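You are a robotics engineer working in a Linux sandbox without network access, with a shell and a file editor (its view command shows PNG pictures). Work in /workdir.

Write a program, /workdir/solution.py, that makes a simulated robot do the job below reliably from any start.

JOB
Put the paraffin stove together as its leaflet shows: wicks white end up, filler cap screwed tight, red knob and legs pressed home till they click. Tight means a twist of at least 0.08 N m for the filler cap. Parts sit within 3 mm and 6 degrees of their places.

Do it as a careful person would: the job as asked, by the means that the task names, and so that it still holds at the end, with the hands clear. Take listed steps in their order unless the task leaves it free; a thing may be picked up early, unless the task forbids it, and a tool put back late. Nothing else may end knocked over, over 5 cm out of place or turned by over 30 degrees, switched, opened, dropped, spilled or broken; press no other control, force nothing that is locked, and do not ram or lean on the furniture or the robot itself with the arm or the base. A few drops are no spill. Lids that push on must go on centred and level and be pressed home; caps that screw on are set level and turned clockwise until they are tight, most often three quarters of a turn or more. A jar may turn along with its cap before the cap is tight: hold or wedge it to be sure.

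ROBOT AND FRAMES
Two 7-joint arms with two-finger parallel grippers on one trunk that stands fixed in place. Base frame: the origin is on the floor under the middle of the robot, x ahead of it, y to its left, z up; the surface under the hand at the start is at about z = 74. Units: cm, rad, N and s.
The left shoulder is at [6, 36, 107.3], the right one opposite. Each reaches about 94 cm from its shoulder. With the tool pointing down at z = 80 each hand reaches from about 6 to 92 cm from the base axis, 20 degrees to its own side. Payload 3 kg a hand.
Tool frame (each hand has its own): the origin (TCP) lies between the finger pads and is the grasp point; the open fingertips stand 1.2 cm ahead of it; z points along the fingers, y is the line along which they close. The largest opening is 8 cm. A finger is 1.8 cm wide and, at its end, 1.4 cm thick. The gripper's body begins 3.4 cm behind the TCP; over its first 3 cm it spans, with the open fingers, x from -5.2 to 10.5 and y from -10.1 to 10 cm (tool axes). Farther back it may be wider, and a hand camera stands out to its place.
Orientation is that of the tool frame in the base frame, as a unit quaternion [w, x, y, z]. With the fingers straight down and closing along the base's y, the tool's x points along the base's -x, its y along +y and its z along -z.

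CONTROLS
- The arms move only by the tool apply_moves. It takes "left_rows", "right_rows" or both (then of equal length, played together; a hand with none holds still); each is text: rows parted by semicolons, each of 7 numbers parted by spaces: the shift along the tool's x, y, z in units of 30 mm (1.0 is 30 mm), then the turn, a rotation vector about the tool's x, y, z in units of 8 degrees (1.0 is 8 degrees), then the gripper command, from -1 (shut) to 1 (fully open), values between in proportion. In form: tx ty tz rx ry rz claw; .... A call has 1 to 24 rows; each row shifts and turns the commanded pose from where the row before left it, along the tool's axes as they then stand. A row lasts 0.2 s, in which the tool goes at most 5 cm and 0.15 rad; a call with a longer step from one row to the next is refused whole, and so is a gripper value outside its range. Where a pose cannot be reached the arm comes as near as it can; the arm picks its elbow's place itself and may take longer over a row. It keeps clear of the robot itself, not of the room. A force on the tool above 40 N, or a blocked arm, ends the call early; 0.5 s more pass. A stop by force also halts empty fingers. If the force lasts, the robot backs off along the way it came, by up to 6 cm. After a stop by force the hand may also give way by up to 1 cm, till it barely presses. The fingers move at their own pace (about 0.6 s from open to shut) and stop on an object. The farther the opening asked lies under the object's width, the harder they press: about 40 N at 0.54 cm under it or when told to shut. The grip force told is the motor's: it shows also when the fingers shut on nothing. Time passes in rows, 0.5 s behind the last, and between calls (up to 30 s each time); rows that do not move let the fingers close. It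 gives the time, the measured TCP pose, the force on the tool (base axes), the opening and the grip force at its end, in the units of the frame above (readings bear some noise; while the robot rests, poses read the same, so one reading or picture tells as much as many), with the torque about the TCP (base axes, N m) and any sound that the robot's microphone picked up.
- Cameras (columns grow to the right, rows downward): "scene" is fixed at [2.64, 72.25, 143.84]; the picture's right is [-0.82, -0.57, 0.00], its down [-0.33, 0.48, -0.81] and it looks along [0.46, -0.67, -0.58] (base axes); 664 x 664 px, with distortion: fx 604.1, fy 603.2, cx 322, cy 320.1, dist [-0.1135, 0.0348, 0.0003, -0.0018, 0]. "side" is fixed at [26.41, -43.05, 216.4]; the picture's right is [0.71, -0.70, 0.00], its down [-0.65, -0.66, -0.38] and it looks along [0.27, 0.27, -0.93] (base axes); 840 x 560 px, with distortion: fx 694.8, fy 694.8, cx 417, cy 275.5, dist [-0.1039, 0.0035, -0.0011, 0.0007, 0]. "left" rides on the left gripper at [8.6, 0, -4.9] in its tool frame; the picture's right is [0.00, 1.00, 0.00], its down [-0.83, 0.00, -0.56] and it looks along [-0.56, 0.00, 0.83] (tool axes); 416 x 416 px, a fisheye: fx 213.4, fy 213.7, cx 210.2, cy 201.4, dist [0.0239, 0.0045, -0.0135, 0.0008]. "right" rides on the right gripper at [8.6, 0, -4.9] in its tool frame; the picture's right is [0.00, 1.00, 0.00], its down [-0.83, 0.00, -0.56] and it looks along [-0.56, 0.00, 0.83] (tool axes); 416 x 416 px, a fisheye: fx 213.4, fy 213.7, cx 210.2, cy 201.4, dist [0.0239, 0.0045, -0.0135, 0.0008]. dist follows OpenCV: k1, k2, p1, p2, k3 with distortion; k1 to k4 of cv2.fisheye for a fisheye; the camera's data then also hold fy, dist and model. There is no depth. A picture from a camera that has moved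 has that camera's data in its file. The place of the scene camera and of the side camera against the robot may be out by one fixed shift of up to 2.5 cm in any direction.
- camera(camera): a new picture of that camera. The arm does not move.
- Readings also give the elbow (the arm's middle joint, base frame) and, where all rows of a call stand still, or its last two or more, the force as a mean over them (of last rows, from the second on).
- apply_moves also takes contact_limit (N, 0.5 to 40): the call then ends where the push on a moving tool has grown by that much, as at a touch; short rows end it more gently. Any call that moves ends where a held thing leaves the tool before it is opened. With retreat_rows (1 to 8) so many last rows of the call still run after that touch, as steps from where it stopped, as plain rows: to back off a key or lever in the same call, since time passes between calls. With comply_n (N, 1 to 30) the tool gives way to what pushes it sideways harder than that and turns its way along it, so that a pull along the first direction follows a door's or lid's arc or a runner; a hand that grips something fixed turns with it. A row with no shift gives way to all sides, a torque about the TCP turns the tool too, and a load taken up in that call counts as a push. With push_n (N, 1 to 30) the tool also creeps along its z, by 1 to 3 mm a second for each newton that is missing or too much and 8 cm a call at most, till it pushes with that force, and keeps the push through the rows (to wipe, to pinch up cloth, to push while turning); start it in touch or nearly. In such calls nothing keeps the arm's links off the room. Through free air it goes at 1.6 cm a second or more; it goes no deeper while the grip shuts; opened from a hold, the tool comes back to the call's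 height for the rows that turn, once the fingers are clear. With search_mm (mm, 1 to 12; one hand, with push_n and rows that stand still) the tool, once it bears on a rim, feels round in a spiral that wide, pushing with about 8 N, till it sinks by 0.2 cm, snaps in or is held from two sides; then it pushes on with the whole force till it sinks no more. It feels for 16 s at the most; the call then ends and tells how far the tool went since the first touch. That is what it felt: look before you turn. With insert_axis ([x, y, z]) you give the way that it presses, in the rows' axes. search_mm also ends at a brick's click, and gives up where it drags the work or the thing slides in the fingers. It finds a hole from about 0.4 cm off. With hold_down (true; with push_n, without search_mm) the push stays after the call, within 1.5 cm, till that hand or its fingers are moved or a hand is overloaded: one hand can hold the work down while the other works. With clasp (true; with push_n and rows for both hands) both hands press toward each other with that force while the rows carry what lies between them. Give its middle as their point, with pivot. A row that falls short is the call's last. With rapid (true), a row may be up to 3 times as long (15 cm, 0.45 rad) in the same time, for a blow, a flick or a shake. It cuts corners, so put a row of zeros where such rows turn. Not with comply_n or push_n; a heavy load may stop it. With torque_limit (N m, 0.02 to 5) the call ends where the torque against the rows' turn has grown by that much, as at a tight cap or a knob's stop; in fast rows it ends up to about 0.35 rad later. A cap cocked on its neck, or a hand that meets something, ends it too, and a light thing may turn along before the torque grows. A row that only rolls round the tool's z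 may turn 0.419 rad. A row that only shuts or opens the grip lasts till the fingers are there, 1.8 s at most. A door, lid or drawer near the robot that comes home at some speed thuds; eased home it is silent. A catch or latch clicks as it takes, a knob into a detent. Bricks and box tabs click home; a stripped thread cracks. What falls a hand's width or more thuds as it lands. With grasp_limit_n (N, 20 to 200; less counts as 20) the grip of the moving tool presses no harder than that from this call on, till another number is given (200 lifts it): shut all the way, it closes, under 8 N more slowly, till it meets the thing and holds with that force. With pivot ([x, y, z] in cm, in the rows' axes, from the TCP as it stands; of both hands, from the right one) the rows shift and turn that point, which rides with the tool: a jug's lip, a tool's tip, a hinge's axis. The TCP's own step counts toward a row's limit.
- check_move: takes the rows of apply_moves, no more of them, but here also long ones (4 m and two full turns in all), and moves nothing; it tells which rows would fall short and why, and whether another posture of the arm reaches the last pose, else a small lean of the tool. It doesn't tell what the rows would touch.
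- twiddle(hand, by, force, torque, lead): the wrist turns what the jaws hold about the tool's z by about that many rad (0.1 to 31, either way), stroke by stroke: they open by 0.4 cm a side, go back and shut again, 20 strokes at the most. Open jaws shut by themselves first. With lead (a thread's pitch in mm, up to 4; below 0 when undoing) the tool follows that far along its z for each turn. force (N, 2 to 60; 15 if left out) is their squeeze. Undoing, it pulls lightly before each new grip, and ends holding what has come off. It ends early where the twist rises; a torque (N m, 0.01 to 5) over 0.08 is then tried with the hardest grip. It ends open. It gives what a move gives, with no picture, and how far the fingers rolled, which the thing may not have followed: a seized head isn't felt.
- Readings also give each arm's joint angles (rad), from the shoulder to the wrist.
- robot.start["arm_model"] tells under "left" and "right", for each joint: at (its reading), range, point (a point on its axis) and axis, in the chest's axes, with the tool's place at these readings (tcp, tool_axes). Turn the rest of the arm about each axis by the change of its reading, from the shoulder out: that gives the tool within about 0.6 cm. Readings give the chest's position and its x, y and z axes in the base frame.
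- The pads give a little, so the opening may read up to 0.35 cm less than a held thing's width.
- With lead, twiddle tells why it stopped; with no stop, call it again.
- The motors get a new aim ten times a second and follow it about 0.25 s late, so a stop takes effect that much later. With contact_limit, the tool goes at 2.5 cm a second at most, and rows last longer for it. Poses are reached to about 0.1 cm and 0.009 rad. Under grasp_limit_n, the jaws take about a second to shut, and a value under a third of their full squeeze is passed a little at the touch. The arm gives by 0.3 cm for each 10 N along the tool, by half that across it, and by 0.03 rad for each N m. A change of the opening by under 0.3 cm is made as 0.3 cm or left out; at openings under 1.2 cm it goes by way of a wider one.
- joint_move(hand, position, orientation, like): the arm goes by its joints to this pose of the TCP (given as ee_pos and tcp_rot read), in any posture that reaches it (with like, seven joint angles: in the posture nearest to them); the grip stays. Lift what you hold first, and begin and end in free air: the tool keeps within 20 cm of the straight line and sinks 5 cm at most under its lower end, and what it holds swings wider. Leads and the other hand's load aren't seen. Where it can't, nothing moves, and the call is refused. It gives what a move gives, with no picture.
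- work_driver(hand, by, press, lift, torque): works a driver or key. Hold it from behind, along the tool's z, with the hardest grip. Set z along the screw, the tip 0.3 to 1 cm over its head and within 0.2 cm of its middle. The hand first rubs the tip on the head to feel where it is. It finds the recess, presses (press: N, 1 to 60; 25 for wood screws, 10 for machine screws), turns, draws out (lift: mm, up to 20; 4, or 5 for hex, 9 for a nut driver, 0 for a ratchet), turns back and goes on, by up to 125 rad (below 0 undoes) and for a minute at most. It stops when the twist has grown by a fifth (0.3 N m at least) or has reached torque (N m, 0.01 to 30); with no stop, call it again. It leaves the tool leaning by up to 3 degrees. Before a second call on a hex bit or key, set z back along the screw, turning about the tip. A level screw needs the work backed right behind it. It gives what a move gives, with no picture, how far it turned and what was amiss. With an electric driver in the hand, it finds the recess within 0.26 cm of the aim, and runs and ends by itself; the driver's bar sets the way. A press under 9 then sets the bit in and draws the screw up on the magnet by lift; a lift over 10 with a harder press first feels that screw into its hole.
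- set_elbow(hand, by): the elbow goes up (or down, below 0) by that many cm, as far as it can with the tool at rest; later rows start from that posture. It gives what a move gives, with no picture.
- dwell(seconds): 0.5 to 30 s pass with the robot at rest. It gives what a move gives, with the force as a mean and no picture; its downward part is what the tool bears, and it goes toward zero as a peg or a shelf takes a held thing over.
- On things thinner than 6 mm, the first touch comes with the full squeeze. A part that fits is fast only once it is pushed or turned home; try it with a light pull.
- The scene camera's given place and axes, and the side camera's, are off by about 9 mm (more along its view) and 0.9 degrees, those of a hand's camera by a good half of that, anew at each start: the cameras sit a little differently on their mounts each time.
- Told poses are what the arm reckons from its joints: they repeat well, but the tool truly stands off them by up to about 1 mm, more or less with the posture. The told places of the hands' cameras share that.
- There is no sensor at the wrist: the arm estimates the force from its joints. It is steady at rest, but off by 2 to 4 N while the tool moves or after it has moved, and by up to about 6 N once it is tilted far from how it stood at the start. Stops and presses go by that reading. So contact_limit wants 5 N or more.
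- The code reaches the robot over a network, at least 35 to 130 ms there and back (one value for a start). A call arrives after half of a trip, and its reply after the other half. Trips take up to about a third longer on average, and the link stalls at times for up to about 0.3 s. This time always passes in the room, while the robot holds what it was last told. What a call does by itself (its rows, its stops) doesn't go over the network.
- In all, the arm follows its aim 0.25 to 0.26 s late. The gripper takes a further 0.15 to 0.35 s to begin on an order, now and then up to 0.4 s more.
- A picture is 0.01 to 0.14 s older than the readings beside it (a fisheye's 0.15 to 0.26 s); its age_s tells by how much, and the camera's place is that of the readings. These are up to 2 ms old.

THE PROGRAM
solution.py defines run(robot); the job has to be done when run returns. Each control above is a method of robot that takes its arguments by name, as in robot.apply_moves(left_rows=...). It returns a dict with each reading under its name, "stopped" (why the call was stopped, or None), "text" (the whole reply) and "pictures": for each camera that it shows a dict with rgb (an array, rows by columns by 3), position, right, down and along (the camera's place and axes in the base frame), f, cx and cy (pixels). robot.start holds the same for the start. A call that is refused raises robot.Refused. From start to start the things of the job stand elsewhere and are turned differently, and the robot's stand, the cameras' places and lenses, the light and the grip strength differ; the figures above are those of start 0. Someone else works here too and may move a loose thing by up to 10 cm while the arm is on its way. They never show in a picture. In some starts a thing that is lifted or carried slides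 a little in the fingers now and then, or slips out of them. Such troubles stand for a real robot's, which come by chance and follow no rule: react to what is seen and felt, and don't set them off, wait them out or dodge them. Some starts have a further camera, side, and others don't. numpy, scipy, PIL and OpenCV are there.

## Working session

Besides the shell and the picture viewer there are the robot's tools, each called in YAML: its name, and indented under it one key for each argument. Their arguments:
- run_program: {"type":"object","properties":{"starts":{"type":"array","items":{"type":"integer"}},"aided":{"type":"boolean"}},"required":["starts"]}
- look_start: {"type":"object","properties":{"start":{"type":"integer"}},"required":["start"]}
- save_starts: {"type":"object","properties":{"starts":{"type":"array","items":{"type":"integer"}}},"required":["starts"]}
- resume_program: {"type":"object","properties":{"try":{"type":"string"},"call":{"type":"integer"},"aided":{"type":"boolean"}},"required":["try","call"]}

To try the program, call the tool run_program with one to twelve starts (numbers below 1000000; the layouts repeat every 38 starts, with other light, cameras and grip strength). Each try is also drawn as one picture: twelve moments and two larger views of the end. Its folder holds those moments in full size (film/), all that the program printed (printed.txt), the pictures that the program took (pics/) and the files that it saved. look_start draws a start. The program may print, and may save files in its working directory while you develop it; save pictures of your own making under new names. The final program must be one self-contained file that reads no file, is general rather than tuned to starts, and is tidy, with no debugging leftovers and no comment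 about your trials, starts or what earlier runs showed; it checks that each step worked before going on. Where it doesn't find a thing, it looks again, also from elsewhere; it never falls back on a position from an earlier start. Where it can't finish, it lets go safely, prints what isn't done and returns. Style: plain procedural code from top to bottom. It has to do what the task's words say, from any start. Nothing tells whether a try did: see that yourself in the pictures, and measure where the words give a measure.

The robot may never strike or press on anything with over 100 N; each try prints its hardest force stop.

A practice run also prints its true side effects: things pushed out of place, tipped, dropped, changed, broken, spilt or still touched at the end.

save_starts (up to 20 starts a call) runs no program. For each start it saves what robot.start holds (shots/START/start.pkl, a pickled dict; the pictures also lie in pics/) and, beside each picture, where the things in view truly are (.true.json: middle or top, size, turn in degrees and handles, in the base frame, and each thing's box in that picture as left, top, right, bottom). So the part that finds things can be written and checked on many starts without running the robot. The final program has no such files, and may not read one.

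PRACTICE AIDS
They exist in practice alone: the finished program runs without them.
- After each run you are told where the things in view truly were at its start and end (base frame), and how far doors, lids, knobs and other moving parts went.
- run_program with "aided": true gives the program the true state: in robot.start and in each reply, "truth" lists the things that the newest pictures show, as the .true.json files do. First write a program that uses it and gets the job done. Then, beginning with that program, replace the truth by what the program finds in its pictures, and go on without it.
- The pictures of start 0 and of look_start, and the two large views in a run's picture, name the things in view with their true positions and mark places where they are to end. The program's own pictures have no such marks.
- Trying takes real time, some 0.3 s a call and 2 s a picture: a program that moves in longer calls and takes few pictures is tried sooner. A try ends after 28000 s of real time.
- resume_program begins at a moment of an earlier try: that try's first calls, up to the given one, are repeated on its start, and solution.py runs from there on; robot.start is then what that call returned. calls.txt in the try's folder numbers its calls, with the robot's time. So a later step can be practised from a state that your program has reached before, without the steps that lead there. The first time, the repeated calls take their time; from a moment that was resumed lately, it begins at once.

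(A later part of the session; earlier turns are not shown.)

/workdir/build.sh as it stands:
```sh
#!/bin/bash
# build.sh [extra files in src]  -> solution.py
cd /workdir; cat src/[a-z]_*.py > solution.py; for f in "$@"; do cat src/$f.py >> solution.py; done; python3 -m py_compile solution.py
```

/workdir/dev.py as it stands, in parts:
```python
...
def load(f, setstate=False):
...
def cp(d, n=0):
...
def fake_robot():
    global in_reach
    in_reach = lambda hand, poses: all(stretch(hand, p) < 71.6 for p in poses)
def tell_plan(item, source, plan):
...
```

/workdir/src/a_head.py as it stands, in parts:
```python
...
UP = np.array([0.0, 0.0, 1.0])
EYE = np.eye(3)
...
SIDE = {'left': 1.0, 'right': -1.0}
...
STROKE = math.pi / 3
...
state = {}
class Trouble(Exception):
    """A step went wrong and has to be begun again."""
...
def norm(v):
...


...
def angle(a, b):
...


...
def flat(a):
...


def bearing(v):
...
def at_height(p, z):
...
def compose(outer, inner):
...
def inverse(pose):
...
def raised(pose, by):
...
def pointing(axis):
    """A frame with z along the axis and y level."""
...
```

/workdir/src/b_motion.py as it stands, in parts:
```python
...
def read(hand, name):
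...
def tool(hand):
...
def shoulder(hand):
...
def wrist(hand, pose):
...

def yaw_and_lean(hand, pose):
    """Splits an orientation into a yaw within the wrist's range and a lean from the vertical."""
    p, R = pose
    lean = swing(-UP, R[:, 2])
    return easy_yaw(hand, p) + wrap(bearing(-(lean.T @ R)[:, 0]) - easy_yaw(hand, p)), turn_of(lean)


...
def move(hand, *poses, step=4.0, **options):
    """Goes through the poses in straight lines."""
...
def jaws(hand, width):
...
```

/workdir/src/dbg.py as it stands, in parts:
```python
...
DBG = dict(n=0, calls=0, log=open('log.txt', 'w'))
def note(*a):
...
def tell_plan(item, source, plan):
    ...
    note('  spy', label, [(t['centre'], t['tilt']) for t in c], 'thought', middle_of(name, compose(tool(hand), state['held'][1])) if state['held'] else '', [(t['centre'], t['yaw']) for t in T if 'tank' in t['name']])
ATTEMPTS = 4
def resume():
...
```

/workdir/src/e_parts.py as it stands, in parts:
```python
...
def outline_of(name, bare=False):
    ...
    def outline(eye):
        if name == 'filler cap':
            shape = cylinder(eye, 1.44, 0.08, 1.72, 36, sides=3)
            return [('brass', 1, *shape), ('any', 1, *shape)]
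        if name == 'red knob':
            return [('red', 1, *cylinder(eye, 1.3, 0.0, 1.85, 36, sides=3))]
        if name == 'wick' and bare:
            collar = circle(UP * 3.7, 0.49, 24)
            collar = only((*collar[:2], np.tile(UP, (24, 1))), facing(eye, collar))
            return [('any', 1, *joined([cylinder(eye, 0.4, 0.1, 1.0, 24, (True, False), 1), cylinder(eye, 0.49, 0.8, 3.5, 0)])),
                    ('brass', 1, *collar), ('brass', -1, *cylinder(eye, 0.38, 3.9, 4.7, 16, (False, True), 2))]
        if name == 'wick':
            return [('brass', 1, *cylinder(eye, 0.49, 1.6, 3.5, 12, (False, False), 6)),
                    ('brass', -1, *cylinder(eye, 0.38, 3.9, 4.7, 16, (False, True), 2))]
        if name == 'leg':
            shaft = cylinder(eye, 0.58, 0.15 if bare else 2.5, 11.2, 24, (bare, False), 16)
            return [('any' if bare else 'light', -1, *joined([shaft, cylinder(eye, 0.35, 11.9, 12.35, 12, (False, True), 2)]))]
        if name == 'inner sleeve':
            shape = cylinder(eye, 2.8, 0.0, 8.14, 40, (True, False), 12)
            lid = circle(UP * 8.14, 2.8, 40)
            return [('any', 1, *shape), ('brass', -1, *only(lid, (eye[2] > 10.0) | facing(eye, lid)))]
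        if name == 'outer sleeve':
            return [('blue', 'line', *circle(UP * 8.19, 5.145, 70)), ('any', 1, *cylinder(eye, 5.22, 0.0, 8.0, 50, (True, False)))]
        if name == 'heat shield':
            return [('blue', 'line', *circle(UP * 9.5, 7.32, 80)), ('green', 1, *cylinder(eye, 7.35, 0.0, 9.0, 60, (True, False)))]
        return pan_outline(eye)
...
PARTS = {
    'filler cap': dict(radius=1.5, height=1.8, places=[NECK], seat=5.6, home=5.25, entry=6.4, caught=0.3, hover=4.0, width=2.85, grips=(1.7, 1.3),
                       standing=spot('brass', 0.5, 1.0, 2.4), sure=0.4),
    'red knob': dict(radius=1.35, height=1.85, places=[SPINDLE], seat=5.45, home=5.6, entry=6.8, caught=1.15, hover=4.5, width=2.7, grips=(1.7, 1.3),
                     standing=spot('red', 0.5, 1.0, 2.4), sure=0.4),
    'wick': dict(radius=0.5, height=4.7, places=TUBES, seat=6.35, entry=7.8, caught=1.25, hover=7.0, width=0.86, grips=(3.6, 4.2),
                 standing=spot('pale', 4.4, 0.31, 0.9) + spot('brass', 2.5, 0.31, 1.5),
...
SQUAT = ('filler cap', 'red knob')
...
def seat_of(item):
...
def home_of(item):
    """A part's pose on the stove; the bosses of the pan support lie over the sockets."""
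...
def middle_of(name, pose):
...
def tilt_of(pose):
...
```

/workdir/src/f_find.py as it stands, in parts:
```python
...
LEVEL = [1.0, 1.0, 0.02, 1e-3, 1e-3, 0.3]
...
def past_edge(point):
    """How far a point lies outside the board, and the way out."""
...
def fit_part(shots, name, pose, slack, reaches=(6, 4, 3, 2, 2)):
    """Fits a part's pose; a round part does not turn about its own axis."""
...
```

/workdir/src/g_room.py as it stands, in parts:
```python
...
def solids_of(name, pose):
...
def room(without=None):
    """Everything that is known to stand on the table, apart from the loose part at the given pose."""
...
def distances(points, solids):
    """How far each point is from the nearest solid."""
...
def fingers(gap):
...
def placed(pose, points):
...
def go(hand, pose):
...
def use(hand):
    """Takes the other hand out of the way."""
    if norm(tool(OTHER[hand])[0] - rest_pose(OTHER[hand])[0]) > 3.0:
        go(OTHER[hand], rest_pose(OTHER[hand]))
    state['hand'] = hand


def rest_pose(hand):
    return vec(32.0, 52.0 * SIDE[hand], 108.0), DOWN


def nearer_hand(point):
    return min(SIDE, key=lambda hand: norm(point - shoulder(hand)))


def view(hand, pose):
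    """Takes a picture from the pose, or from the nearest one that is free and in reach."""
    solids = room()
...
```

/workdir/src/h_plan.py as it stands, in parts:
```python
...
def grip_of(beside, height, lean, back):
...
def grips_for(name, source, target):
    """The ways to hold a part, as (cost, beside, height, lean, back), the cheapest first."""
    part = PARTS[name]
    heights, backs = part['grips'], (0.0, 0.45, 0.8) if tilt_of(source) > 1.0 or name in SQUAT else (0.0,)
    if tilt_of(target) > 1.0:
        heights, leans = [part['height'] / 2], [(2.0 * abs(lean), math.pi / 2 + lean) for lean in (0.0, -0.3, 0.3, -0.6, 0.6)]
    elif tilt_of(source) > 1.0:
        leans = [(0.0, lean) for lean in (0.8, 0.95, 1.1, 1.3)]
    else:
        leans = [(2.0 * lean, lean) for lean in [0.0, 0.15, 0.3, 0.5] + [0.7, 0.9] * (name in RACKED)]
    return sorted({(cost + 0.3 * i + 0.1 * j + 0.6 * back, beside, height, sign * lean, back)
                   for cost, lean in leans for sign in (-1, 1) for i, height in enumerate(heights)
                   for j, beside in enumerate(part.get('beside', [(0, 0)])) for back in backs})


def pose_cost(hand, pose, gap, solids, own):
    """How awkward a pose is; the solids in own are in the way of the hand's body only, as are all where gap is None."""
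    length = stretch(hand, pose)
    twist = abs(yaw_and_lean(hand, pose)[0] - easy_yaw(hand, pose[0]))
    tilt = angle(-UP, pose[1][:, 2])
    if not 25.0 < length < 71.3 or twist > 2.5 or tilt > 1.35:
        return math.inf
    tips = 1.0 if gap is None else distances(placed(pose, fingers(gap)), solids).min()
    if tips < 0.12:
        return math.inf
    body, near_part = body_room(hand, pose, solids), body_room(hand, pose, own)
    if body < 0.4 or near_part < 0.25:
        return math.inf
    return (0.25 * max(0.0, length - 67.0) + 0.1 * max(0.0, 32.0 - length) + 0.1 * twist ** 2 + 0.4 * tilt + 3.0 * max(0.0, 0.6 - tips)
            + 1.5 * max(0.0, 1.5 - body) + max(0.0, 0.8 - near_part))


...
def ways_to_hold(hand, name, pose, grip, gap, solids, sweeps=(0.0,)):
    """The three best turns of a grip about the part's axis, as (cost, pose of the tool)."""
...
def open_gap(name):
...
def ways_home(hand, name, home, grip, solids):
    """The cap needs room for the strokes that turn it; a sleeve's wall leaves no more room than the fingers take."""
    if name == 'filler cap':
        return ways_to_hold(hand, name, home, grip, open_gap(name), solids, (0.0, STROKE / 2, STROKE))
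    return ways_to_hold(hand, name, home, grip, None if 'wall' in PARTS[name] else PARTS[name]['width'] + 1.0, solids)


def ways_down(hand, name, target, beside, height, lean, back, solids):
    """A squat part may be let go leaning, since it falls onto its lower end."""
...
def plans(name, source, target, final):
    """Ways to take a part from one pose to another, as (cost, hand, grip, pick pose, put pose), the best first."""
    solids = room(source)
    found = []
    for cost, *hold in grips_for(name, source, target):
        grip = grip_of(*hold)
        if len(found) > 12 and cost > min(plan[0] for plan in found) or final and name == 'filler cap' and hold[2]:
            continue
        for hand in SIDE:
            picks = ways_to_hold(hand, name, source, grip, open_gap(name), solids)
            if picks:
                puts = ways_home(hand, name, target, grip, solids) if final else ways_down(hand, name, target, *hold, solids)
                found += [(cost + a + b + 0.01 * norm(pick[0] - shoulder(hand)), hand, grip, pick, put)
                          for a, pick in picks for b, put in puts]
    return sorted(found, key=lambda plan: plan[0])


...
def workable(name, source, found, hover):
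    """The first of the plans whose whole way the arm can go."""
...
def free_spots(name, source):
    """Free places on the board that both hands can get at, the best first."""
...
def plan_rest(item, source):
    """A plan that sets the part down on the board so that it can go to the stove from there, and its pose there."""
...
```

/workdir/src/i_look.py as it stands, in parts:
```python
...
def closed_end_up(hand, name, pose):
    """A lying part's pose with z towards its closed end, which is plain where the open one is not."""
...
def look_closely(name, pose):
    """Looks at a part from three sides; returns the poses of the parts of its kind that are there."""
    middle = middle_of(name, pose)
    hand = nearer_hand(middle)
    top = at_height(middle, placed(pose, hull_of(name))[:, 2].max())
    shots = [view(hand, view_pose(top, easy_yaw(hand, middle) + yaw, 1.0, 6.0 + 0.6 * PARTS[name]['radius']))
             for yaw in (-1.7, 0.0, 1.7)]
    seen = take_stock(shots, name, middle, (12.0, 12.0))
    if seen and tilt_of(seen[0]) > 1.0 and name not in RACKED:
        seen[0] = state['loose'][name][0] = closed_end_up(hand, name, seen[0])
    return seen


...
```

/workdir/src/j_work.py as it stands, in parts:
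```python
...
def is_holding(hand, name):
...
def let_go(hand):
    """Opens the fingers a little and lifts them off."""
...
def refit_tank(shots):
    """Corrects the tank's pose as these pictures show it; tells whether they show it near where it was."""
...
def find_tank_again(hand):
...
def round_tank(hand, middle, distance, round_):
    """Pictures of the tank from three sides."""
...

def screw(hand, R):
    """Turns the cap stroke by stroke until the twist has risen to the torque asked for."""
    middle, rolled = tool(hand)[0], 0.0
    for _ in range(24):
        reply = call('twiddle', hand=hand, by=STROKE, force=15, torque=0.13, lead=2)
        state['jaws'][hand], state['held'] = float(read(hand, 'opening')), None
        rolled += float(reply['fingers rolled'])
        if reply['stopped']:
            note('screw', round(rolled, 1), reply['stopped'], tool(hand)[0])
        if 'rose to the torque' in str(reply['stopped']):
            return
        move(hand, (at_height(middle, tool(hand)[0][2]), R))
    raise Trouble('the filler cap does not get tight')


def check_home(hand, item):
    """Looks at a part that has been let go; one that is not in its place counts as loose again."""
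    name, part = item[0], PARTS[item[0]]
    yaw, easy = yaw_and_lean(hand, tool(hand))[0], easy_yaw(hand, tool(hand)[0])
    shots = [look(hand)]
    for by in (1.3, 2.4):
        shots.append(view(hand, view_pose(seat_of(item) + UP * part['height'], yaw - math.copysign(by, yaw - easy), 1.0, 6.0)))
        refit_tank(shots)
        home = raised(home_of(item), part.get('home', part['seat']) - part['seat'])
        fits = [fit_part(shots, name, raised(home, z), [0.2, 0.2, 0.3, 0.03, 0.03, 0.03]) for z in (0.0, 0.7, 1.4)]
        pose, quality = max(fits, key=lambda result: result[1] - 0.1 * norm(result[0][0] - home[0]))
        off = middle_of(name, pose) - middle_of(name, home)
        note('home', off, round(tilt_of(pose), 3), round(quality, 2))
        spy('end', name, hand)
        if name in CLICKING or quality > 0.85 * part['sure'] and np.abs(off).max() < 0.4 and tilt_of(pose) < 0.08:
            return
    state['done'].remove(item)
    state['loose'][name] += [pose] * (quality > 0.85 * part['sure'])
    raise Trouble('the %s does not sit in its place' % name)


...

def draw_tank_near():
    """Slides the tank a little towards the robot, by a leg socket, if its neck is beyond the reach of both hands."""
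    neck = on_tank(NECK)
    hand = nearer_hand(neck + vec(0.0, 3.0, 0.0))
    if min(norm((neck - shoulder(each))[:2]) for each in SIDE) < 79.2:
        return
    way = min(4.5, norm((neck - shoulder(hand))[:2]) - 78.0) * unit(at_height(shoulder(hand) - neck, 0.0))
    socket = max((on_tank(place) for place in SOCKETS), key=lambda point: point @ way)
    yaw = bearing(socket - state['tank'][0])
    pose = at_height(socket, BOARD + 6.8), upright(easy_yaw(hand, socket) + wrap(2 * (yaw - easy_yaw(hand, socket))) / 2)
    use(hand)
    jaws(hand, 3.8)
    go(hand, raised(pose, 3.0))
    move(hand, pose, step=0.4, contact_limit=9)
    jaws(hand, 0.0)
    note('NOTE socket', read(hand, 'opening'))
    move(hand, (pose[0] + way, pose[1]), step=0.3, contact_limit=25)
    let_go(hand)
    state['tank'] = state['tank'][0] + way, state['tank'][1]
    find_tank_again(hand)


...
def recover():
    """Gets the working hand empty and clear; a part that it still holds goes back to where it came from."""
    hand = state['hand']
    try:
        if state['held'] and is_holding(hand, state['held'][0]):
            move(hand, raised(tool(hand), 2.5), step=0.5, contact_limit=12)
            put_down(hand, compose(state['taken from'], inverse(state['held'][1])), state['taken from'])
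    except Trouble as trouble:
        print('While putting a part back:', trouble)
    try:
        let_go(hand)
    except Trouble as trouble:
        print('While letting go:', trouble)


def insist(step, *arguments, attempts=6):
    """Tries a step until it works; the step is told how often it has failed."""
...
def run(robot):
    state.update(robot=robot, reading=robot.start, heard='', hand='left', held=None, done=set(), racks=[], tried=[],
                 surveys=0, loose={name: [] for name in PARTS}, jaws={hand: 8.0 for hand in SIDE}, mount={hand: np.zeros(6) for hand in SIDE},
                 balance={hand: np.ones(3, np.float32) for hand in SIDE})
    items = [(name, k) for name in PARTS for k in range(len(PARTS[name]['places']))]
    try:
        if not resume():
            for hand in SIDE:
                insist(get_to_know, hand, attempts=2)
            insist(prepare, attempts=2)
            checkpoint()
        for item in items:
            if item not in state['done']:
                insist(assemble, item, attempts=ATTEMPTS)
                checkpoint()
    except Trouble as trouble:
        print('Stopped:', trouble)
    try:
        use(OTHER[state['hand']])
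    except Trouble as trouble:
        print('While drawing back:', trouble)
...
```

```bash
cd /workdir && grep -E "TROUBLE" runs/022_start0/log.txt runs/022_start2/log.txt runs/022_start5/log.txt | cut -d: -f2- | cut -c1-420; sed -n '/ 274 p45/,$p' runs/022_start0/log.txt | cut -c1-200; echo; sed -n '/ 369 p37/,/ 650 /p' runs/022_start5/log.txt | cut -c1-170 | head -50; python3 -c "
import pickle; d=pickle.load(open('shots/0/start.pkl','rb')); m=d['arm_model']; print(m['right'])"
```

```text
 132 p24 TROUBLE (('filler cap', 0),) the left hand did not get to its place left hand out of reach, approached as far as the arm can: row 2 (row 2: joint 3, 6 at its end (1 is at the shoulder); short by 0.6 cm and 0.017 rad)
 165 p28 TROUBLE (('filler cap', 0),) the left hand did not get to its place left hand out of reach, approached as far as the arm can: row 2 (row 2: joint 3, 6 at its end (1 is at the shoulder); short by 0.5 cm and 0.017 rad)
 255 p42 TROUBLE (('filler cap', 0),) the left hand did not get to its place 
 343 p50 TROUBLE (('filler cap', 0),) stopped in row 8 (left hand): the held thing left the tool; the commanded pose is now the measured one 
 309 p32 TROUBLE (('red knob', 0),) the left hand did not get to its place 
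 342 p35 TROUBLE (('red knob', 0),) the left hand did not get to its place left hand out of reach, approached as far as the arm can: row 7 (row 7: joint 4, 6 at its end (1 is at the shoulder); short by 0.2 cm and 0.07 rad)
 497 p47 TROUBLE (('wick', 0),) the right hand did not get to its place right hand out of reach, approached as far as the arm can: row 14 (row 14: joint 1 at its end (1 is at the shoulder); short by 2.6 cm and 0.052 rad)
 598 p56 TROUBLE (('wick', 1),) the right hand did not get to its place right hand out of reach, approached as far as the arm can: row 16 (row 16: joint 1 at its end (1 is at the shoulder); short by 2.8 cm and 0.07 rad)
 646 p60 TROUBLE (('wick', 1),) the right hand did not get to its place right hand out of reach, approached as far as the arm can: row 16 (row 16: joint 1 at its end (1 is at the shoulder); short by 2.8 cm and 0.07 rad)
 737 p74 TROUBLE (('wick', 1),) the right hand did not get to its place right hand out of reach, approached as far as the arm can: row 15 (row 15: joint 1 at its end (1 is at the shoulder); short by 0.4 cm and 0.0 rad)
 787 p78 TROUBLE (('wick', 1),) the right hand did not get to its place right hand out of reach, approached as far as the arm can: row 15 (row 15: joint 1 at its end (1 is at the shoulder); short by 0.3 cm and 0.0 rad)
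 274 p45 stock filler cap [43.85, 36.13, 74.48] t0.42 q0.79 s1.00;
 274 p45 PLAN ('rest', array([46.88, 11.62, 75.2 ])) left cost 3.91 src [43.85 36.13 74.48] tilt 0.42 grip [0.24 0.   2.46] lean 0.30 yaws -2.63 -0.87 stretch 26.1 45.8
 287 p46 pick filler cap [43.76 36.14 74.48] shift [-0.09  0.01 -0.  ] 0.93
 294 p46 grip 2.83
 307 p46 down [0.01 0.03 0.04]
 327 p49 stock filler cap [46.77, 11.76, 75.2] t0.00 q0.59 s0.84;
 327 p49 PLAN ('filler cap', 0) left cost 2.77 src [46.77 11.76 75.2 ] tilt 0.00 grip [0.   0.   2.15] lean 0.00 yaws -1.12 -0.22 stretch 39.7 70.2
 334 p50 pick filler cap [46.77 11.77 75.2 ] shift [-0.01  0.01 -0.  ] 0.79
 340 p50 grip 2.83
 343 p50 TROUBLE (('filler cap', 0),) stopped in row 8 (left hand): the held thing left the tool; the commanded pose is now the measured one 

 369 p37 PLAN ('rest', array([48.44,  8.83, 75.2 ])) right cost 3.04 src [44.86 24.11 75.33] tilt 1.57 grip [-0.71  0.    2.06] lean 1.10 yaws 3.09 0.70 stretch 59.6 45.6
 380 p38 pick red knob [44.71 24.15 75.33] shift [-0.15  0.04  0.  ] 0.88
 387 p38 grip 2.67
 400 p38 down [-0.03 -0.02 -0.2 ]
 426 p41 stock red knob [47.47, 8.07, 75.2] t0.00 q0.90 s0.67;
 426 p41 PLAN ('red knob', 0) left cost 1.45 src [47.47  8.07 75.2 ] tilt 0.00 grip [0.   0.   2.15] lean 0.00 yaws -1.42 -2.16 stretch 42.2 69.0
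 435 p42 pick red knob [47.5   8.05 75.2 ] shift [ 0.03 -0.03  0.  ] 0.9
 441 p42 grip 2.65
 450 p44 held [ 0.06  0.   -0.09] [-0.   -0.02 -0.  ] 0.97
 450 p44 tank [69.3  -0.55 75.2 ] shift [ 0.06 -0.1  -0.01] 0.0032 0.72
 455 p44   spy over [] thought [77.5   5.43 83.44] [([69.3, -0.6, 79.1], 176.0)]
 457 p44 touch [-0.   -0.02  0.35]
 459 p44 press 16 [77.52  5.41 83.01] []
 461 p44 press 22 [77.52  5.42 82.92] ['snap']
 472 p46 tank [69.3  -0.51 75.17] shift [ 0.    0.03 -0.03] -0.0023 0.68
 472 p46 home [-0.03  0.02  0.06] 0.001 0.86
 472 p46   spy end [] thought  [([69.4, -0.6, 79.1], 176.0)]
 472 p46 checkpoint 2
 478 p46 PLAN ('wick', 0) right cost 0.63 src [ 51.61 -17.58  75.2 ] tilt 0.00 grip [0.  0.  3.6] lean 0.00 yaws 1.96 1.33 stretch 41.1 60.0
 484 p47 pick wick [ 51.68 -17.61  75.2 ] shift [ 0.07 -0.03 -0.  ] 0.75
 491 p47 grip 0.89
 497 p47 TROUBLE (('wick', 0),) the right hand did not get to its place right hand out of reach, approached as far as the arm can: row 14 (row 14: joint 1 at its end (1 i
 508 p47 down [ 0.07 -0.01  0.  ]
 528 p50 stock wick [46.68, -17.1, 75.2] t0.00 q0.64 s0.59; [59.96, -26.64, 75.2] t0.00 q0.12 s0.39;
 536 p50 PLAN ('wick', 0) left cost 0.78 src [ 51.68 -17.63  75.19] tilt 0.00 grip [0.  0.  3.6] lean 0.00 yaws -1.17 -1.29 stretch 62.1 61.8
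 543 p51 pick wick [ 51.67 -17.47  75.19] shift [-0.01  0.15 -0.  ] 0.84
 550 p51 grip 0.89
 558 p53 held [0.02 0.   0.01] [-0.    0.01  0.  ] 0.83
 558 p53 tank [69.3  -0.52 75.19] shift [ 0.   -0.01  0.02] 0.0001 0.78
 564 p53   spy over [([65.7, -1.9, 85.8], 1)] thought [65.6  -1.73 85.84] [([69.4, -0.6, 79.1], 176.0)]
 565 p53 touch [-0.    0.07  1.18]
 573 p55 tank [69.3  -0.54 75.18] shift [ 0.   -0.02 -0.01] -0.0004 0.77
 573 p55 home [0.   0.01 0.04] 0.005 0.56
 573 p55   spy end [([65.7, -1.8, 83.9], 0)] thought  [([69.4, -0.6, 79.1], 176.0)]
 573 p55 checkpoint 3
 580 p55 PLAN ('wick', 1) right cost 0.58 src [ 51.28 -21.52  75.2 ] tilt 0.00 grip [0.  0.  3.6] lean 0.00 yaws 0.60 1.50 stretch 39.5 60.6
 585 p56 pick wick [ 51.25 -21.57  75.2 ] shift [-0.03 -0.04 -0.  ] 0.74
 592 p56 grip 0.89
 598 p56 TROUBLE (('wick', 1),) the right hand did not get to its place right hand out of reach, approached as far as the arm can: row 16 (row 16: joint 1 at its end (1 i
 609 p56 down [ 0.05 -0.    0.17]
 627 p59 stock wick [46.7, -17.07, 75.2] t0.00 q0.49 s0.61; [60.76, -24.91, 75.2] t0.00 q0.07 s0.50;
 627 p59 PLAN ('wick', 1) right cost 0.69 src [ 51.28 -21.59  75.2 ] tilt 0.00 grip [0.  0.  3.6] lean 0.00 yaws 2.26 1.50 stretch 39.5 60.6
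 633 p60 pick wick [ 51.38 -21.63  75.2 ] shift [ 0.1  -0.04 -0.  ] 0.67
 640 p60 grip 0.89
 646 p60 TROUBLE (('wick', 1),) the right hand did not get to its place right hand out of reach, approached as far as the arm can: row 16 (row 16: joint 1 at its end (1 i
 692 p70 stock wick [83.89, 33.75, 74.0] t0.00 q0.16 s0.50; [85.96, -38.29, 74.0] t0.00 q0.15 s0.42;
 692 p70 stock inner sleeve [49.74, -36.23, 75.18] t0.00 q0.72 s0.95; [81.61, -40.6, 76.82] t1.57 q0.18 s0.26;
 692 p70 stock outer sleeve [63.97, -22.98, 75.19] t0.00 q0.82 s0.42;
 692 p70 stock heat shield [64.48, -42.25, 75.21] t0.00 q0.56 s0.58; [80.28, -58.52, 74.0] t0.00 q0.09 s0.32;
 692 p70 stock leg [51.9, 33.69, 75.2] t0.00 q0.89 s1.70; [85.57, -25.63, 74.0] t0.00 q0.20 s0.92;
{'at': [0.33057, -0.04311, 0.07557, 2.20557, 0.00611, 0.9807, 0.40457], 'range': [[-2.86234, 2.86234], [-1.72788, 1.72788], [-2.86234, 2.86234], [0.10472, 3.03687], [-2.86234, 2.86234], [-0.57596, 3.12414], [-3.64774, 2.07694]], 'point': [[6.0, -36.0, 0.0], [6.0, -36.0, 0.0], [4.71, -36.44, 31.57], [12.28, -33.18, 31.93], [45.81, -18.82, 17.35], [45.81, -18.82, 17.35], [53.88, -15.36, 6.63]], 'axis': [[0.0, 0.0, 1.0], [-0.3245, 0.9459, 0.0], [-0.0407, -0.014, 0.9991], [-0.395, 0.9187, -0.0033], [0.7631, 0.3262, -0.5579], [-0.3919, 0.92, 0.0018], [-0.0023, 0.0009, -1.0]], 'slides': [False, False, False, False, False, False, False], 'tcp': [53.86, -15.35, -3.37], 'tool_axes': [[-1.0, 0.0019, 0.0023], [0.0019, 1.0, 0.0009], [-0.0023, 0.0009, -1.0]]}
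```

```bash
cd /workdir && cat >> src/dbg.py <<'E'
_call = call
DBG['j'] = open('joints.txt', 'w')
def call(name, **arguments):
    r = _call(name, **arguments)
    for h in SIDE:
        if h + '_rows' in arguments or arguments.get('hand') == h:
            print('%.0f' % r['time_s'], h, name, *['%.3f' % v for v in [*r[h + '_joint angles'], *r[h + '_ee_pos'], *r[h + '_tcp_rot'], *r[h + '_elbow']]], 'short' if 'out of reach' in r['text'] else '', file=DBG['j'], flush=True)
    return r
E
sed -i 's/^ATTEMPTS = 4/ATTEMPTS = 1/' src/dbg.py; ./build.sh dbg
```

```text
(no output)
```

run_program:
  starts: [0,5]

```text
start 0: the program ran to its end; ended at 136 s after 59 calls; force stops 0; side effects: none; picture: runs/023_start0/film.png
truly, at the start (base frame, cm): stove tank middle [68.9, 7.3, 79.1], turned -3.0 degrees; wick middle [46.1, -14.4, 77.5], turned -93.0 degrees; wick middle [45.9, -18.4, 77.5], turned -93.0 degrees; wick middle [45.7, -22.4, 77.5], turned -93.0 degrees; wick middle [45.5, -26.4, 77.5], turned -93.0 degrees; wick middle [51.1, -14.6, 77.5], turned -93.0 degrees; wick middle [50.9, -18.6, 77.5], turned -93.0 degrees; wick middle [50.7, -22.6, 77.5], turned -93.0 degrees; heat shield middle [60.5, -33.1, 80.0], turned -178.0 degrees; wick middle [50.5, -26.6, 77.5], turned -93.0 degrees; inner flame sleeve middle [79.2, -31.7, 76.8], turned -96.0 degrees; outer flame sleeve middle [68.5, -16.5, 79.3], turned -93.0 degrees; pan support middle [69.6, 34.3, 76.6], turned -21.0 degrees; stove leg middle [48.9, 36.5, 81.5], turned -93.0 degrees; stove leg middle [48.7, 31.0, 81.5], turned -93.0 degrees; filler cap middle [43.4, 36.3, 75.6], turned 132.0 degrees
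truly, at the end (base frame, cm): stove tank middle [68.9, 7.3, 79.1], turned -3.0 degrees; wick middle [46.1, -14.4, 77.5], turned -93.0 degrees; wick middle [45.9, -18.4, 77.5], turned -93.0 degrees; wick middle [45.7, -22.4, 77.5], turned -93.0 degrees; wick middle [45.5, -26.4, 77.5], turned -93.0 degrees; wick middle [51.1, -14.6, 77.5], turned -93.0 degrees; wick middle [50.9, -18.6, 77.5], turned -93.0 degrees; wick middle [50.7, -22.6, 77.5], turned -93.0 degrees; heat shield middle [60.5, -33.1, 80.0], turned -178.0 degrees; wick middle [50.5, -26.6, 77.5], turned -93.0 degrees; inner flame sleeve middle [79.2, -31.7, 76.8], turned -96.0 degrees; outer flame sleeve middle [68.5, -16.5, 79.3], turned -93.0 degrees; pan support middle [69.6, 34.3, 76.6], turned -21.0 degrees; stove leg middle [48.9, 36.5, 81.5], turned -93.0 degrees; stove leg middle [48.7, 31.0, 81.5], turned -93.0 degrees; filler cap middle [43.4, 36.3, 75.6], turned 132.0 degrees
Trying again: the left hand did not get to its place
Stopped: too many tries have failed
Not done: filler cap, red knob, wick, inner sleeve, outer sleeve, heat shield, leg, pan support

start 5: the program ran to its end; ended at 141 s after 62 calls; force stops 0; side effects: none; picture: runs/023_start5/film.png
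truly, at the start (base frame, cm): stove tank middle [69.4, -0.6, 79.1], turned 176.0 degrees; wick middle [46.7, -17.0, 77.5], turned -95.0 degrees; wick middle [46.3, -21.0, 77.5], turned -95.0 degrees; wick middle [46.0, -25.0, 77.5], turned -95.0 degrees; wick middle [45.6, -29.0, 77.5], turned -95.0 degrees; wick middle [51.7, -17.5, 77.5], turned -95.0 degrees; wick middle [51.3, -21.5, 77.5], turned -95.0 degrees; wick middle [50.9, -25.5, 77.5], turned -95.0 degrees; heat shield middle [64.3, -42.2, 80.0], turned 22.0 degrees; wick middle [50.6, -29.5, 77.5], turned -95.0 degrees; inner flame sleeve middle [49.7, -36.2, 79.5], turned -113.0 degrees; outer flame sleeve middle [64.0, -23.0, 79.3], turned 22.0 degrees; pan support middle [76.1, 30.6, 76.6], turned 52.0 degrees; stove leg middle [52.0, 33.7, 81.5], turned -95.0 degrees; stove leg middle [51.5, 28.2, 81.5], turned -95.0 degrees; filler cap middle [53.1, 24.0, 76.1], turned -85.0 degrees
truly, at the end (base frame, cm): stove tank middle [69.3, -0.6, 79.1], turned 176.0 degrees; wick middle [46.7, -17.0, 77.5], turned -95.0 degrees; wick middle [46.3, -21.0, 77.5], turned -95.0 degrees; wick middle [45.9, -25.0, 77.5], turned -95.0 degrees; wick middle [45.6, -29.0, 77.5], turned -95.0 degrees; wick middle [51.7, -17.5, 77.5], turned -95.0 degrees; wick middle [51.3, -21.5, 77.5], turned -95.0 degrees; wick middle [50.9, -25.5, 77.5], turned -95.0 degrees; heat shield middle [64.3, -42.2, 79.9], turned 23.0 degrees; wick middle [50.6, -29.5, 77.5], turned -95.0 degrees; inner flame sleeve middle [49.7, -36.2, 79.5], turned -113.0 degrees; outer flame sleeve middle [64.0, -23.0, 79.3], turned 22.0 degrees; pan support middle [76.0, 30.7, 76.6], turned 52.0 degrees; stove leg middle [51.9, 33.7, 81.5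], turned -95.0 degrees; stove leg middle [51.4, 28.2, 81.5], turned -95.0 degrees; filler cap middle [55.1, 21.0, 76.1], turned 165.0 degrees
Trying again: stopped in row 7 (left hand): the held thing left the tool; the commanded pose is now the measured one
Stopped: too many tries have failed
Not done: filler cap, red knob, wick, inner sleeve, outer sleeve, heat shield, leg, pan support
```

```bash
cd /workdir && cat > jj.py <<'E'
import sys
last=None
for l in open('/workdir/runs/%s/joints.txt'%sys.argv[1]):
    w=l.split()
    if w[1]!=sys.argv[2] or not float(sys.argv[3])<=float(w[0])<=float(sys.argv[4]): continue
    v=[float(x) for x in w[3:13]]
    if last is None or max(abs(a-b) for a,b in zip(v[:7],last))>float(sys.argv[5]) or 'short' in l:
        print(w[0],' '.join('%5.2f'%x for x in v[:7]),'|',' '.join('%3.0f'%x for x in v[7:]),'|',' '.join('%3.0f'%float(x) for x in w[17:20]),'short'*('short' in l)); last=v[:7]
E
python3 jj.py 023_start0 left 0 200 0.5; echo; python3 jj.py 023_start5 right 60 520 0.5
```

```text
7  0.26  0.72  0.18  1.32 -0.14  1.11  0.46 |  74   8  95 |  32  28 126 
11  0.18  0.73  0.39  1.45 -0.30  1.02 -0.56 |  70   3  91 |  32  28 126 
15  0.25  0.93  0.21  1.05 -0.01  1.54  0.40 |  70   8  91 |  35  27 120 
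19  0.37  0.60 -0.02  1.62  0.02  0.91  1.34 |  71  12  91 |  29  27 129 
22  0.29  0.70  0.15  1.52 -0.12  0.93  0.48 |  71   8  89 |  31  27 126 
27 -0.28 -0.83 -0.25  2.75 -0.19  1.21 -0.38 |  32  52 108 | -12  33 135 
73  0.07  0.27  0.15  1.90  0.03  1.27  0.21 |  60  23  99 |  22  34 136 
80 -0.24  0.62  0.05  1.38 -0.34  1.24 -1.18 |  74  55  99 |  31  42 128 
84  0.00  0.79  0.02  1.06 -0.01  1.60  0.01 |  76  35  99 |  34  36 124 
87  0.08  0.44 -0.04  1.65  0.27  1.23  0.83 |  69  29  99 |  27  35 132 
105 -0.02 -0.17  0.05  2.67  0.08  0.67 -2.00 |  47  35  93 |   9  36 140 
111 -0.24 -0.23  0.27  2.77  0.11  0.59 -0.86 |  44  36  92 |   7  34 140 
116 -0.46 -0.25  0.47  2.77  0.20  0.60  0.74 |  44  37  92 |   7  32 140 
125  2.19 -0.49 -2.20  2.94  0.45 -0.57 -0.99 |  43  36  80 |  23  48 133 
128  2.73 -0.40 -2.85  2.94 -0.09 -0.57 -0.48 |  43  36  79 |  25  42 133 short
129  2.73 -0.41 -2.85  2.93 -0.09 -0.58 -0.49 |  43  36  78 |  25  42 133 short
136  0.04 -0.92 -0.50  2.73 -0.41  1.29 -0.16 |  32  52 108 | -14  41 132 

62  0.07  0.77  0.02  1.09  0.01  1.58  0.09 |  75 -29  99 |  34 -34 124 
66  0.17  0.48 -0.02  1.60  0.29  1.23  0.93 |  70 -22  99 |  28 -32 132 
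70 -0.16 -0.86 -0.34  2.75 -0.27  1.24 -0.29 |  32 -52 108 | -13 -36 134 
```

```bash
cd /workdir && sed -n '/checkpoint 0/,$p' runs/023_start5/log.txt | cut -c1-200; sed -n '/checkpoint 0/,$p' runs/022_start5/log.txt | head -12 | cut -c1-200; tail -12 runs/023_start5/calls.txt | cut -c1-200; tail -9 runs/023_start5/joints.txt | cut -d' ' -f1-3,11-17; ls runs/023_start5/film
```

```text
  88 p20 checkpoint 0
 116 p23 stock filler cap [52.99, 24.08, 75.2] t0.00 q0.49 s0.82;
 116 p23 PLAN ('rest', array([48.61,  8.95, 75.2 ])) left cost 3.07 src [52.99 24.08 75.2 ] tilt 0.00 grip [0.07 0.   2.14] lean 0.15 yaws -0.62 -1.22 stretch 43.5 45.1
 125 p24 pick filler cap [52.97 24.12 75.2 ] shift [-0.02  0.04 -0.  ] 0.64
 132 p24 grip 2.83
 133 p24 TROUBLE (('filler cap', 0),) stopped in row 7 (left hand): the held thing left the tool; the commanded pose is now the measured one 
  89 p20 checkpoint 0
 118 p23 stock filler cap [53.0, 24.05, 75.2] t0.00 q0.46 s0.78;
 125 p23 PLAN ('rest', array([48.6 ,  8.96, 75.2 ])) right cost 3.28 src [53.   24.05 75.2 ] tilt 0.00 grip [-0.38  0.    2.4 ] lean 0.50 yaws 1.77 0.70 stretch 63.0 46.7
 133 p24 pick filler cap [53.02 23.93 75.2 ] shift [ 0.02 -0.12  0.  ] 0.79
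 140 p24 grip 2.81
 151 p24 down [-0.01  0.01  0.04]
 176 p27 stock filler cap [48.54, 8.94, 75.18] t0.00 q0.70 s0.90;
 176 p27 PLAN ('filler cap', 0) left cost 1.99 src [48.54  8.94 75.18] tilt 0.00 grip [0.   0.   2.15] lean 0.00 yaws -1.43 -0.24 stretch 42.6 54.6
 184 p28 pick filler cap [48.54  8.97 75.18] shift [-0.    0.02 -0.  ] 0.87
 190 p28 grip 2.86
 200 p30 held [0.03 0.01 0.03] [-0.   -0.01 -0.  ] 0.84
 200 p30 tank [69.29 -0.53 75.22] shift [-0.01  0.07  0.02] -0.0033 0.75
51 119.4 s check_move
52 121.2 s apply_moves
53 125.3 s apply_moves
54 125.4 s camera
55 126.6 s apply_moves
56 128.4 s apply_moves
57 130.0 s apply_moves
58 131.7 s apply_moves
59 133.3 s apply_moves
60 134.9 s apply_moves
61 137.3 s apply_moves
62 141.1 s apply_moves
125 left apply_moves 53.050 24.010 80.280 -0.071 0.301 0.951 0.020
127 left apply_moves 53.050 24.030 80.290 -0.070 0.304 0.950 0.023
128 left apply_moves 53.030 24.110 78.400 -0.074 0.301 0.950 0.023
130 left apply_moves 53.060 24.030 77.340 -0.070 0.302 0.951 0.022
132 left apply_moves 53.180 24.000 77.390 -0.067 0.303 0.950 0.023
133 left apply_moves 52.940 24.110 80.240 -0.074 0.302 0.950 0.024
135 left apply_moves 52.950 24.110 80.230 -0.074 0.302 0.950 0.024
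137 left apply_moves 52.950 24.150 85.250 -0.074 0.302 0.950 0.024
141 left apply_moves 32.020 51.920 107.970 -0.001 0.000 1.000 0.000
00_0s.png
01_15s.png
02_22s.png
03_33s.png
04_48s.png
05_62s.png
06_70s.png
07_85s.png
08_112s.png
09_127s.png
10_133s.png
11_141s.png
```

```bash
cd /workdir && python3 - <<'E'
def sub(f,a,b,cnt=1):
    s=open(f).read(); assert s.count(a)>=1,(f,a); open(f,'w').write(s.replace(a,b) if cnt==0 else s.replace(a,b,cnt))
sub('src/b_motion.py',"def yaw_and_lean(",'''def bend(hand, pose):
    """How far the tool is bent down from the line of the forearm, with the elbow up."""
    way, z = wrist(hand, pose) - shoulder(hand), pose[1][:, 2]
    at_wrist = math.acos(np.clip((39.3 ** 2 - 32.7 ** 2 + way @ way) / (2 * 39.3 * norm(way)), -1.0, 1.0))
    return math.pi - angle(UP, way) - at_wrist - 0.21 - math.atan2(z @ flat(bearing(way)), -z[2])


def yaw_and_lean(''')
sub('src/h_plan.py',"""    if not 25.0 < length < 71.3 or twist > 2.5 or tilt > 1.35:
        return math.inf
    tips = 1.0 if gap is None else distances(placed(pose, fingers(gap)), solids).min()
    if tips < 0.12:
        return math.inf
""","""    if not 25.0 < length < 71.3 or twist > 2.5 or tilt > 1.35 or bend(hand, pose) < 0.05:
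        return math.inf
    tips = 1.0 if gap is None else distances(placed(raised(pose, 0.35), fingers(gap)), solids).min()
    if tips < 0.6 and distances(placed(pose, fingers(gap)), solids).min() < 0.15:
        return math.inf
""")
sub('src/h_plan.py',"""    return (0.25 * max(0.0, length - 67.0) + 0.1 * max(0.0, 32.0 - length) + 0.1 * twist ** 2 + 0.4 * tilt + 3.0 * max(0.0, 0.6 - tips)
            + 1.5""","""    return (0.25 * max(0.0, length - 67.0) + 2.0 * max(0.0, 0.4 - bend(hand, pose)) + 0.1 * twist ** 2 + 0.4 * tilt
            + 3.0 * max(0.0, 0.6 - tips) + 1.5""")
sub('src/h_plan.py',"cost + 0.3 * i + 0.1 * j + 0.6 * back","cost + 0.6 * i + 0.1 * j + 2.0 * back")
sub('src/h_plan.py',"(0.0, 0.45, 0.8) if tilt_of","(0.0, 0.25, 0.5, 0.8) if tilt_of")
sub('src/h_plan.py','''    """The cap needs room for the strokes that turn it; a sleeve's wall leaves no more room than the fingers take."""
    if name == 'filler cap':
        return ways_to_hold(hand, name, home, grip, open_gap(name), solids, (0.0, STROKE / 2, STROKE))
''','''    """The walls of the sleeves leave no more room between them than the fingers take."""
''')
sub('src/h_plan.py'," or final and name == 'filler cap' and hold[2]:",":")
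sub('src/e_parts.py',"width=2.85, grips=(1.7, 1.3)","width=2.85, grips=(1.45,)")
sub('src/e_parts.py',"width=2.7, grips=(1.7, 1.3)","width=2.7, grips=(1.45,)")
sub('src/e_parts.py',"grips=(3.6, 4.2)","grips=(3.2, 3.6, 4.1)")
sub('src/g_room.py',"""    state['hand'] = hand
""","""    state['hand'] = hand
    if abs(read(hand, 'joint angles')[2]) > 1.2 and not state['held']:
        untwist(hand)


def untwist(hand):
    \"\"\"Gives the arm its plain posture back, well away from the work.\"\"\"
    p, R = rest_pose(hand)
    go(hand, (p, R))
    call('joint_move', hand=hand, position=list(p), orientation=[0.0, 0.0, 1.0, 0.0],
         like=[0.55 * SIDE[hand], -0.8, 0.0, 2.75, 0.0, 1.2, 0.55 * SIDE[hand]])
    note('NOTE untwist', read(hand, 'joint angles'), tool(hand)[0], state['reading']['stopped'])
""")
sub('src/i_look.py',"""        seen[0] = state['loose'][name][0] = closed_end_up(hand, name, seen[0])
""","""        seen[0] = state['loose'][name][0] = fit_part(shots, name, closed_end_up(hand, name, seen[0]), LEVEL, (8, 6, 4, 3, 2, 2))[0]
""")
s=open('src/j_work.py').read()
a=s.index('def screw('); b=s.index('def check_home(')
s=s[:a]+s[b:]
s=s.replace("""    if name == 'filler cap':
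        screw(hand, put[1])
""","")
s=s.replace("def check_home(hand, item):","def check_home(hand, item, height):")
s=s.replace("home = raised(home_of(item), part.get('home', part['seat']) - part['seat'])","home = raised(home_of(item), height - part['seat'])")
s=s.replace("    check_home(hand, item)\n","    check_home(hand, item, PARTS[name]['seat'])\n")
s=s.replace("def draw_tank_near(",'''def screw(hand, pose):
    """Turns the cap stroke by stroke until the twist has risen to the torque asked for; tells how far."""
    rolled = 0.0
    for _ in range(24):
        reply = call('twiddle', hand=hand, by=STROKE, force=15, torque=0.13, lead=2)
        state['jaws'][hand] = float(read(hand, 'opening'))
        rolled += float(reply['fingers rolled'])
        if reply['stopped']:
            note('screw', round(rolled, 1), reply['stopped'], tool(hand)[0] - pose[0])
        if 'rose to the torque' in str(reply['stopped']):
            return rolled
        move(hand, (at_height(pose[0], tool(hand)[0][2]), pose[1]), contact_limit=15)
    raise Trouble('the filler cap does not get tight')


def tighten(item, attempt):
    """Screws the cap down that sits on the neck."""
    name, solids = item[0], room()
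    ways = [(cost + height + 0.5 * (hand != state['hand']), hand, pose) for hand in SIDE for height in (1.8, 2.0, 2.2, 2.5)
            for cost, pose in ways_to_hold(hand, name, home_of(item), grip_of((0, 0), height, 0.0, 0.0), open_gap(name), solids,
                                           (0.0, STROKE / 2, STROKE))]
    if not ways:
        raise Trouble('the filler cap is out of reach')
    _, hand, pose = min(ways, key=lambda way: way[0])
    note('PLAN', ('tighten', 0), hand, 'lean 0', pose[0] - seat_of(item))
    grip = compose(inverse(state['tank']), pose)
    if not refit_tank(round_tank(hand, state['tank'][0], 13.0, attempt)):
        find_tank_again(hand)
    pose = compose(state['tank'], grip)
    state['tried'].append(pose)
    jaws(hand, open_gap(name))
    go(hand, raised(pose, 3.0))
    move(hand, pose, step=0.5, contact_limit=9)
    jaws(hand, 0.0)
    if not is_holding(hand, name):
        raise Trouble('the fingers did not close on the filler cap')
    screw(hand, pose)
    let_go(hand)
    check_home(hand, item, PARTS[name]['home'])
    state['tight'] = True


def draw_tank_near(''')
s=s.replace("""                insist(assemble, item, attempts=ATTEMPTS)
""","""                insist(assemble, item, attempts=ATTEMPTS)
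                if item[0] == 'filler cap':
                    insist(tighten, item, attempts=3)
""")
s=s.replace("racks=[], tried=[],","racks=[], tried=[], tight=False,")
s=s.replace("""            move(hand, raised(tool(hand), 2.5), step=0.5, contact_limit=12)
""","""            move(hand, raised(tool(hand), 2.5), step=0.5, contact_limit=12)
            if abs(read(hand, 'joint angles')[2]) > 1.2:
                untwist(hand)
""")
open('src/j_work.py','w').write(s)
sub('src/e_parts.py',"seat=5.45, home=5.6, entry","seat=5.5, entry")
sub('src/dbg.py','ATTEMPTS = 1','ATTEMPTS = 5')
sub('dev.py',"    global in_reach\n","    global in_reach, use\n    use = lambda hand: None\n    state.setdefault('tried', [])\n")
E
./build.sh dbg; cat > /tmp/a.py <<'E'
exec(open('/workdir/dev.py').read())
fake_robot()
for l in open('runs/023_start0/joints.txt'):
    w=l.split(); v=[float(x) for x in w[3:20]]
    if w[1]=='left' and int(w[0]) in (7,15,73,80,84,105,116,125): print(w[0],v[5],round(bend('left',(np.array(v[7:10]),Rotation.from_quat([*v[11:14],v[10]]).as_matrix())),2),end=' | ')
print()
for run in ['022_start0','022_start2','022_start5','021_start4','021_start17','020_start14','022_start32']:
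    cp(run,0); state['tried']=[]; print(run)
    for name in SQUAT:
        item=(name,0); src=state['loose'][name][0]; t=time.time()
        direct = not tilt_of(src) > 0.1
        plan = direct and workable(name, src, plans(name, src, home_of(item), True), 4)
        if not plan:
            plan,rest=plan_rest(item,src); tell_plan('rest',src,plan); src=rest
            state['loose'][name]=[src]; plan=workable(name, src, plans(name, src, home_of(item), True), 4)
        tell_plan(name,src,plan); state['loose'][name]=[]; state['done'].add(item)
E
python3 /tmp/a.py
```

```text
7 1.11 1.1 | 15 1.545 1.55 | 73 1.272 1.27 | 80 1.241 1.22 | 84 1.597 1.6 | 105 0.668 0.67 | 116 0.602 0.59 | 125 -0.572 -0.54 | 
022_start0
PLAN rest right cost 3.85 src [43.9 36.2 74.7] tilt 0.71 grip [0.1 0.  1.9] lean 0.30 yaws -0.19 1.92 stretch 69.6 58.1
PLAN filler cap left cost 1.67 src [46.9 11.6 75.2] tilt 0.00 grip [0.  0.  1.4] lean 0.00 yaws -1.05 -1.09 stretch 40.1 70.3
PLAN red knob right cost 3.15 src [44.4 28.8 75.2] tilt 0.00 grip [0.  0.  1.7] lean 0.15 yaws 2.99 1.00 stretch 66.3 60.5
022_start2
PLAN filler cap left cost 0.86 src [53.8 25.4 75.2] tilt 0.00 grip [0.  0.  1.4] lean 0.00 yaws -0.77 -1.91 stretch 41.4 52.3
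PLAN rest right cost 3.25 src [46.6 35.7 74.9] tilt 0.61 grip [0.  0.  1.7] lean 0.15 yaws 3.39 2.27 stretch 68.6 67.2
PLAN red knob left cost 0.88 src [50.7 23.6 75.2] tilt 0.00 grip [0.  0.  1.4] lean 0.00 yaws -1.05 -1.21 stretch 38.8 44.0
022_start5
PLAN filler cap left cost 4.14 src [52.9 24.1 75.2] tilt 0.00 grip [0.  0.  1.7] lean 0.15 yaws -0.52 -1.11 stretch 43.6 57.2Traceback (most recent call last):
  File "/tmp/a.py", line 14, in <module>
    plan,rest=plan_rest(item,src); tell_plan('rest',src,plan); src=rest
              ~~~~~~~~~^^^^^^^^^^
  File "/workdir/src/h_plan.py", line 155, in plan_rest
    raise Trouble('no way to take the %s' % name)
Trouble: no way to take the red knob
```

```bash
cd /workdir && sed -i 's/grips=(1.45,)/grips=(1.45, 1.75)/' src/e_parts.py && python3 /tmp/a.py | tail -n +9
```

```text
PLAN red knob left cost 0.88 src [50.7 23.6 75.2] tilt 0.00 grip [0.  0.  1.4] lean 0.00 yaws -1.05 -1.21 stretch 38.8 44.0
022_start5
PLAN filler cap left cost 4.02 src [52.9 24.1 75.2] tilt 0.00 grip [0.2 0.  2.5] lean 0.30 yaws -0.35 -1.11 stretch 46.9 60.0Traceback (most recent call last):
  File "/tmp/a.py", line 14, in <module>
    plan,rest=plan_rest(item,src); tell_plan('rest',src,plan); src=rest
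              ~~~~~~~~~^^^^^^^^^^
  File "/workdir/src/h_plan.py", line 155, in plan_rest
    raise Trouble('no way to take the %s' % name)
Trouble: no way to take the red knob
```

```bash
cd /workdir && cat > /tmp/b.py <<'E'
exec(open('/workdir/dev.py').read())
fake_robot()
cp('022_start5',1); state['tried']=[]
name='red knob'; src=state['loose'][name][0]; print(src[0],src[1][:,2], past_edge(middle_of(name,src)), [p[0] for p in state['loose']['leg']])
for flip in (0,1):
  if flip: src=(src[0]+src[1][:,2]*1.85,pointing(-src[1][:,2])); state['loose'][name]=[src]
  solids=room(src); own=np.array(solids_of(name,src))
  for hand in SIDE:
    for c,*hold in grips_for(name,src,(src[0],EYE)):
        w=ways_to_hold(hand,name,src,grip_of(*hold),open_gap(name),solids)
        if w: 
            spot=free_spots(name,src)[0]
            d=ways_down(hand,name,(spot,EYE),*hold,solids)
            if hold[2]>0: print(flip,hand,hold[1:],round(c,2),round(w[0][0],2),round(d[0][0],2) if d else None)
E
python3 /tmp/b.py | head -40
```

```text
[42.878 24.211 75.321] [ 0.997 -0.075  0.   ] (np.float64(2.674914327411237), array([-0.996,  0.092,  0.   ])) [array([51.361, 28.198, 75.199]), array([52.389, 39.159, 75.2  ]), array([51.87 , 33.673, 75.198])]
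1 right [1.45, 1.3, 0.25] 0.5 0.72 1.28
1 right [1.45, 1.1, 0.5] 1.0 1.48 0.86
1 right [1.45, 1.3, 0.5] 1.0 0.47 1.18
1 right [1.75, 1.3, 0.25] 1.1 0.72 2.35
1 right [1.45, 1.1, 0.8] 1.6 1.08 0.83
1 right [1.45, 1.3, 0.8] 1.6 0.47 2.4
1 right [1.75, 1.1, 0.5] 1.6 1.48 2.15
1 right [1.75, 1.3, 0.5] 1.6 0.47 2.15
1 right [1.75, 1.1, 0.8] 2.2 1.08 1.95
1 right [1.75, 1.3, 0.8] 2.2 0.47 1.95
```

```bash
cd /workdir && ./build.sh dbg
```

```text
(no output)
```

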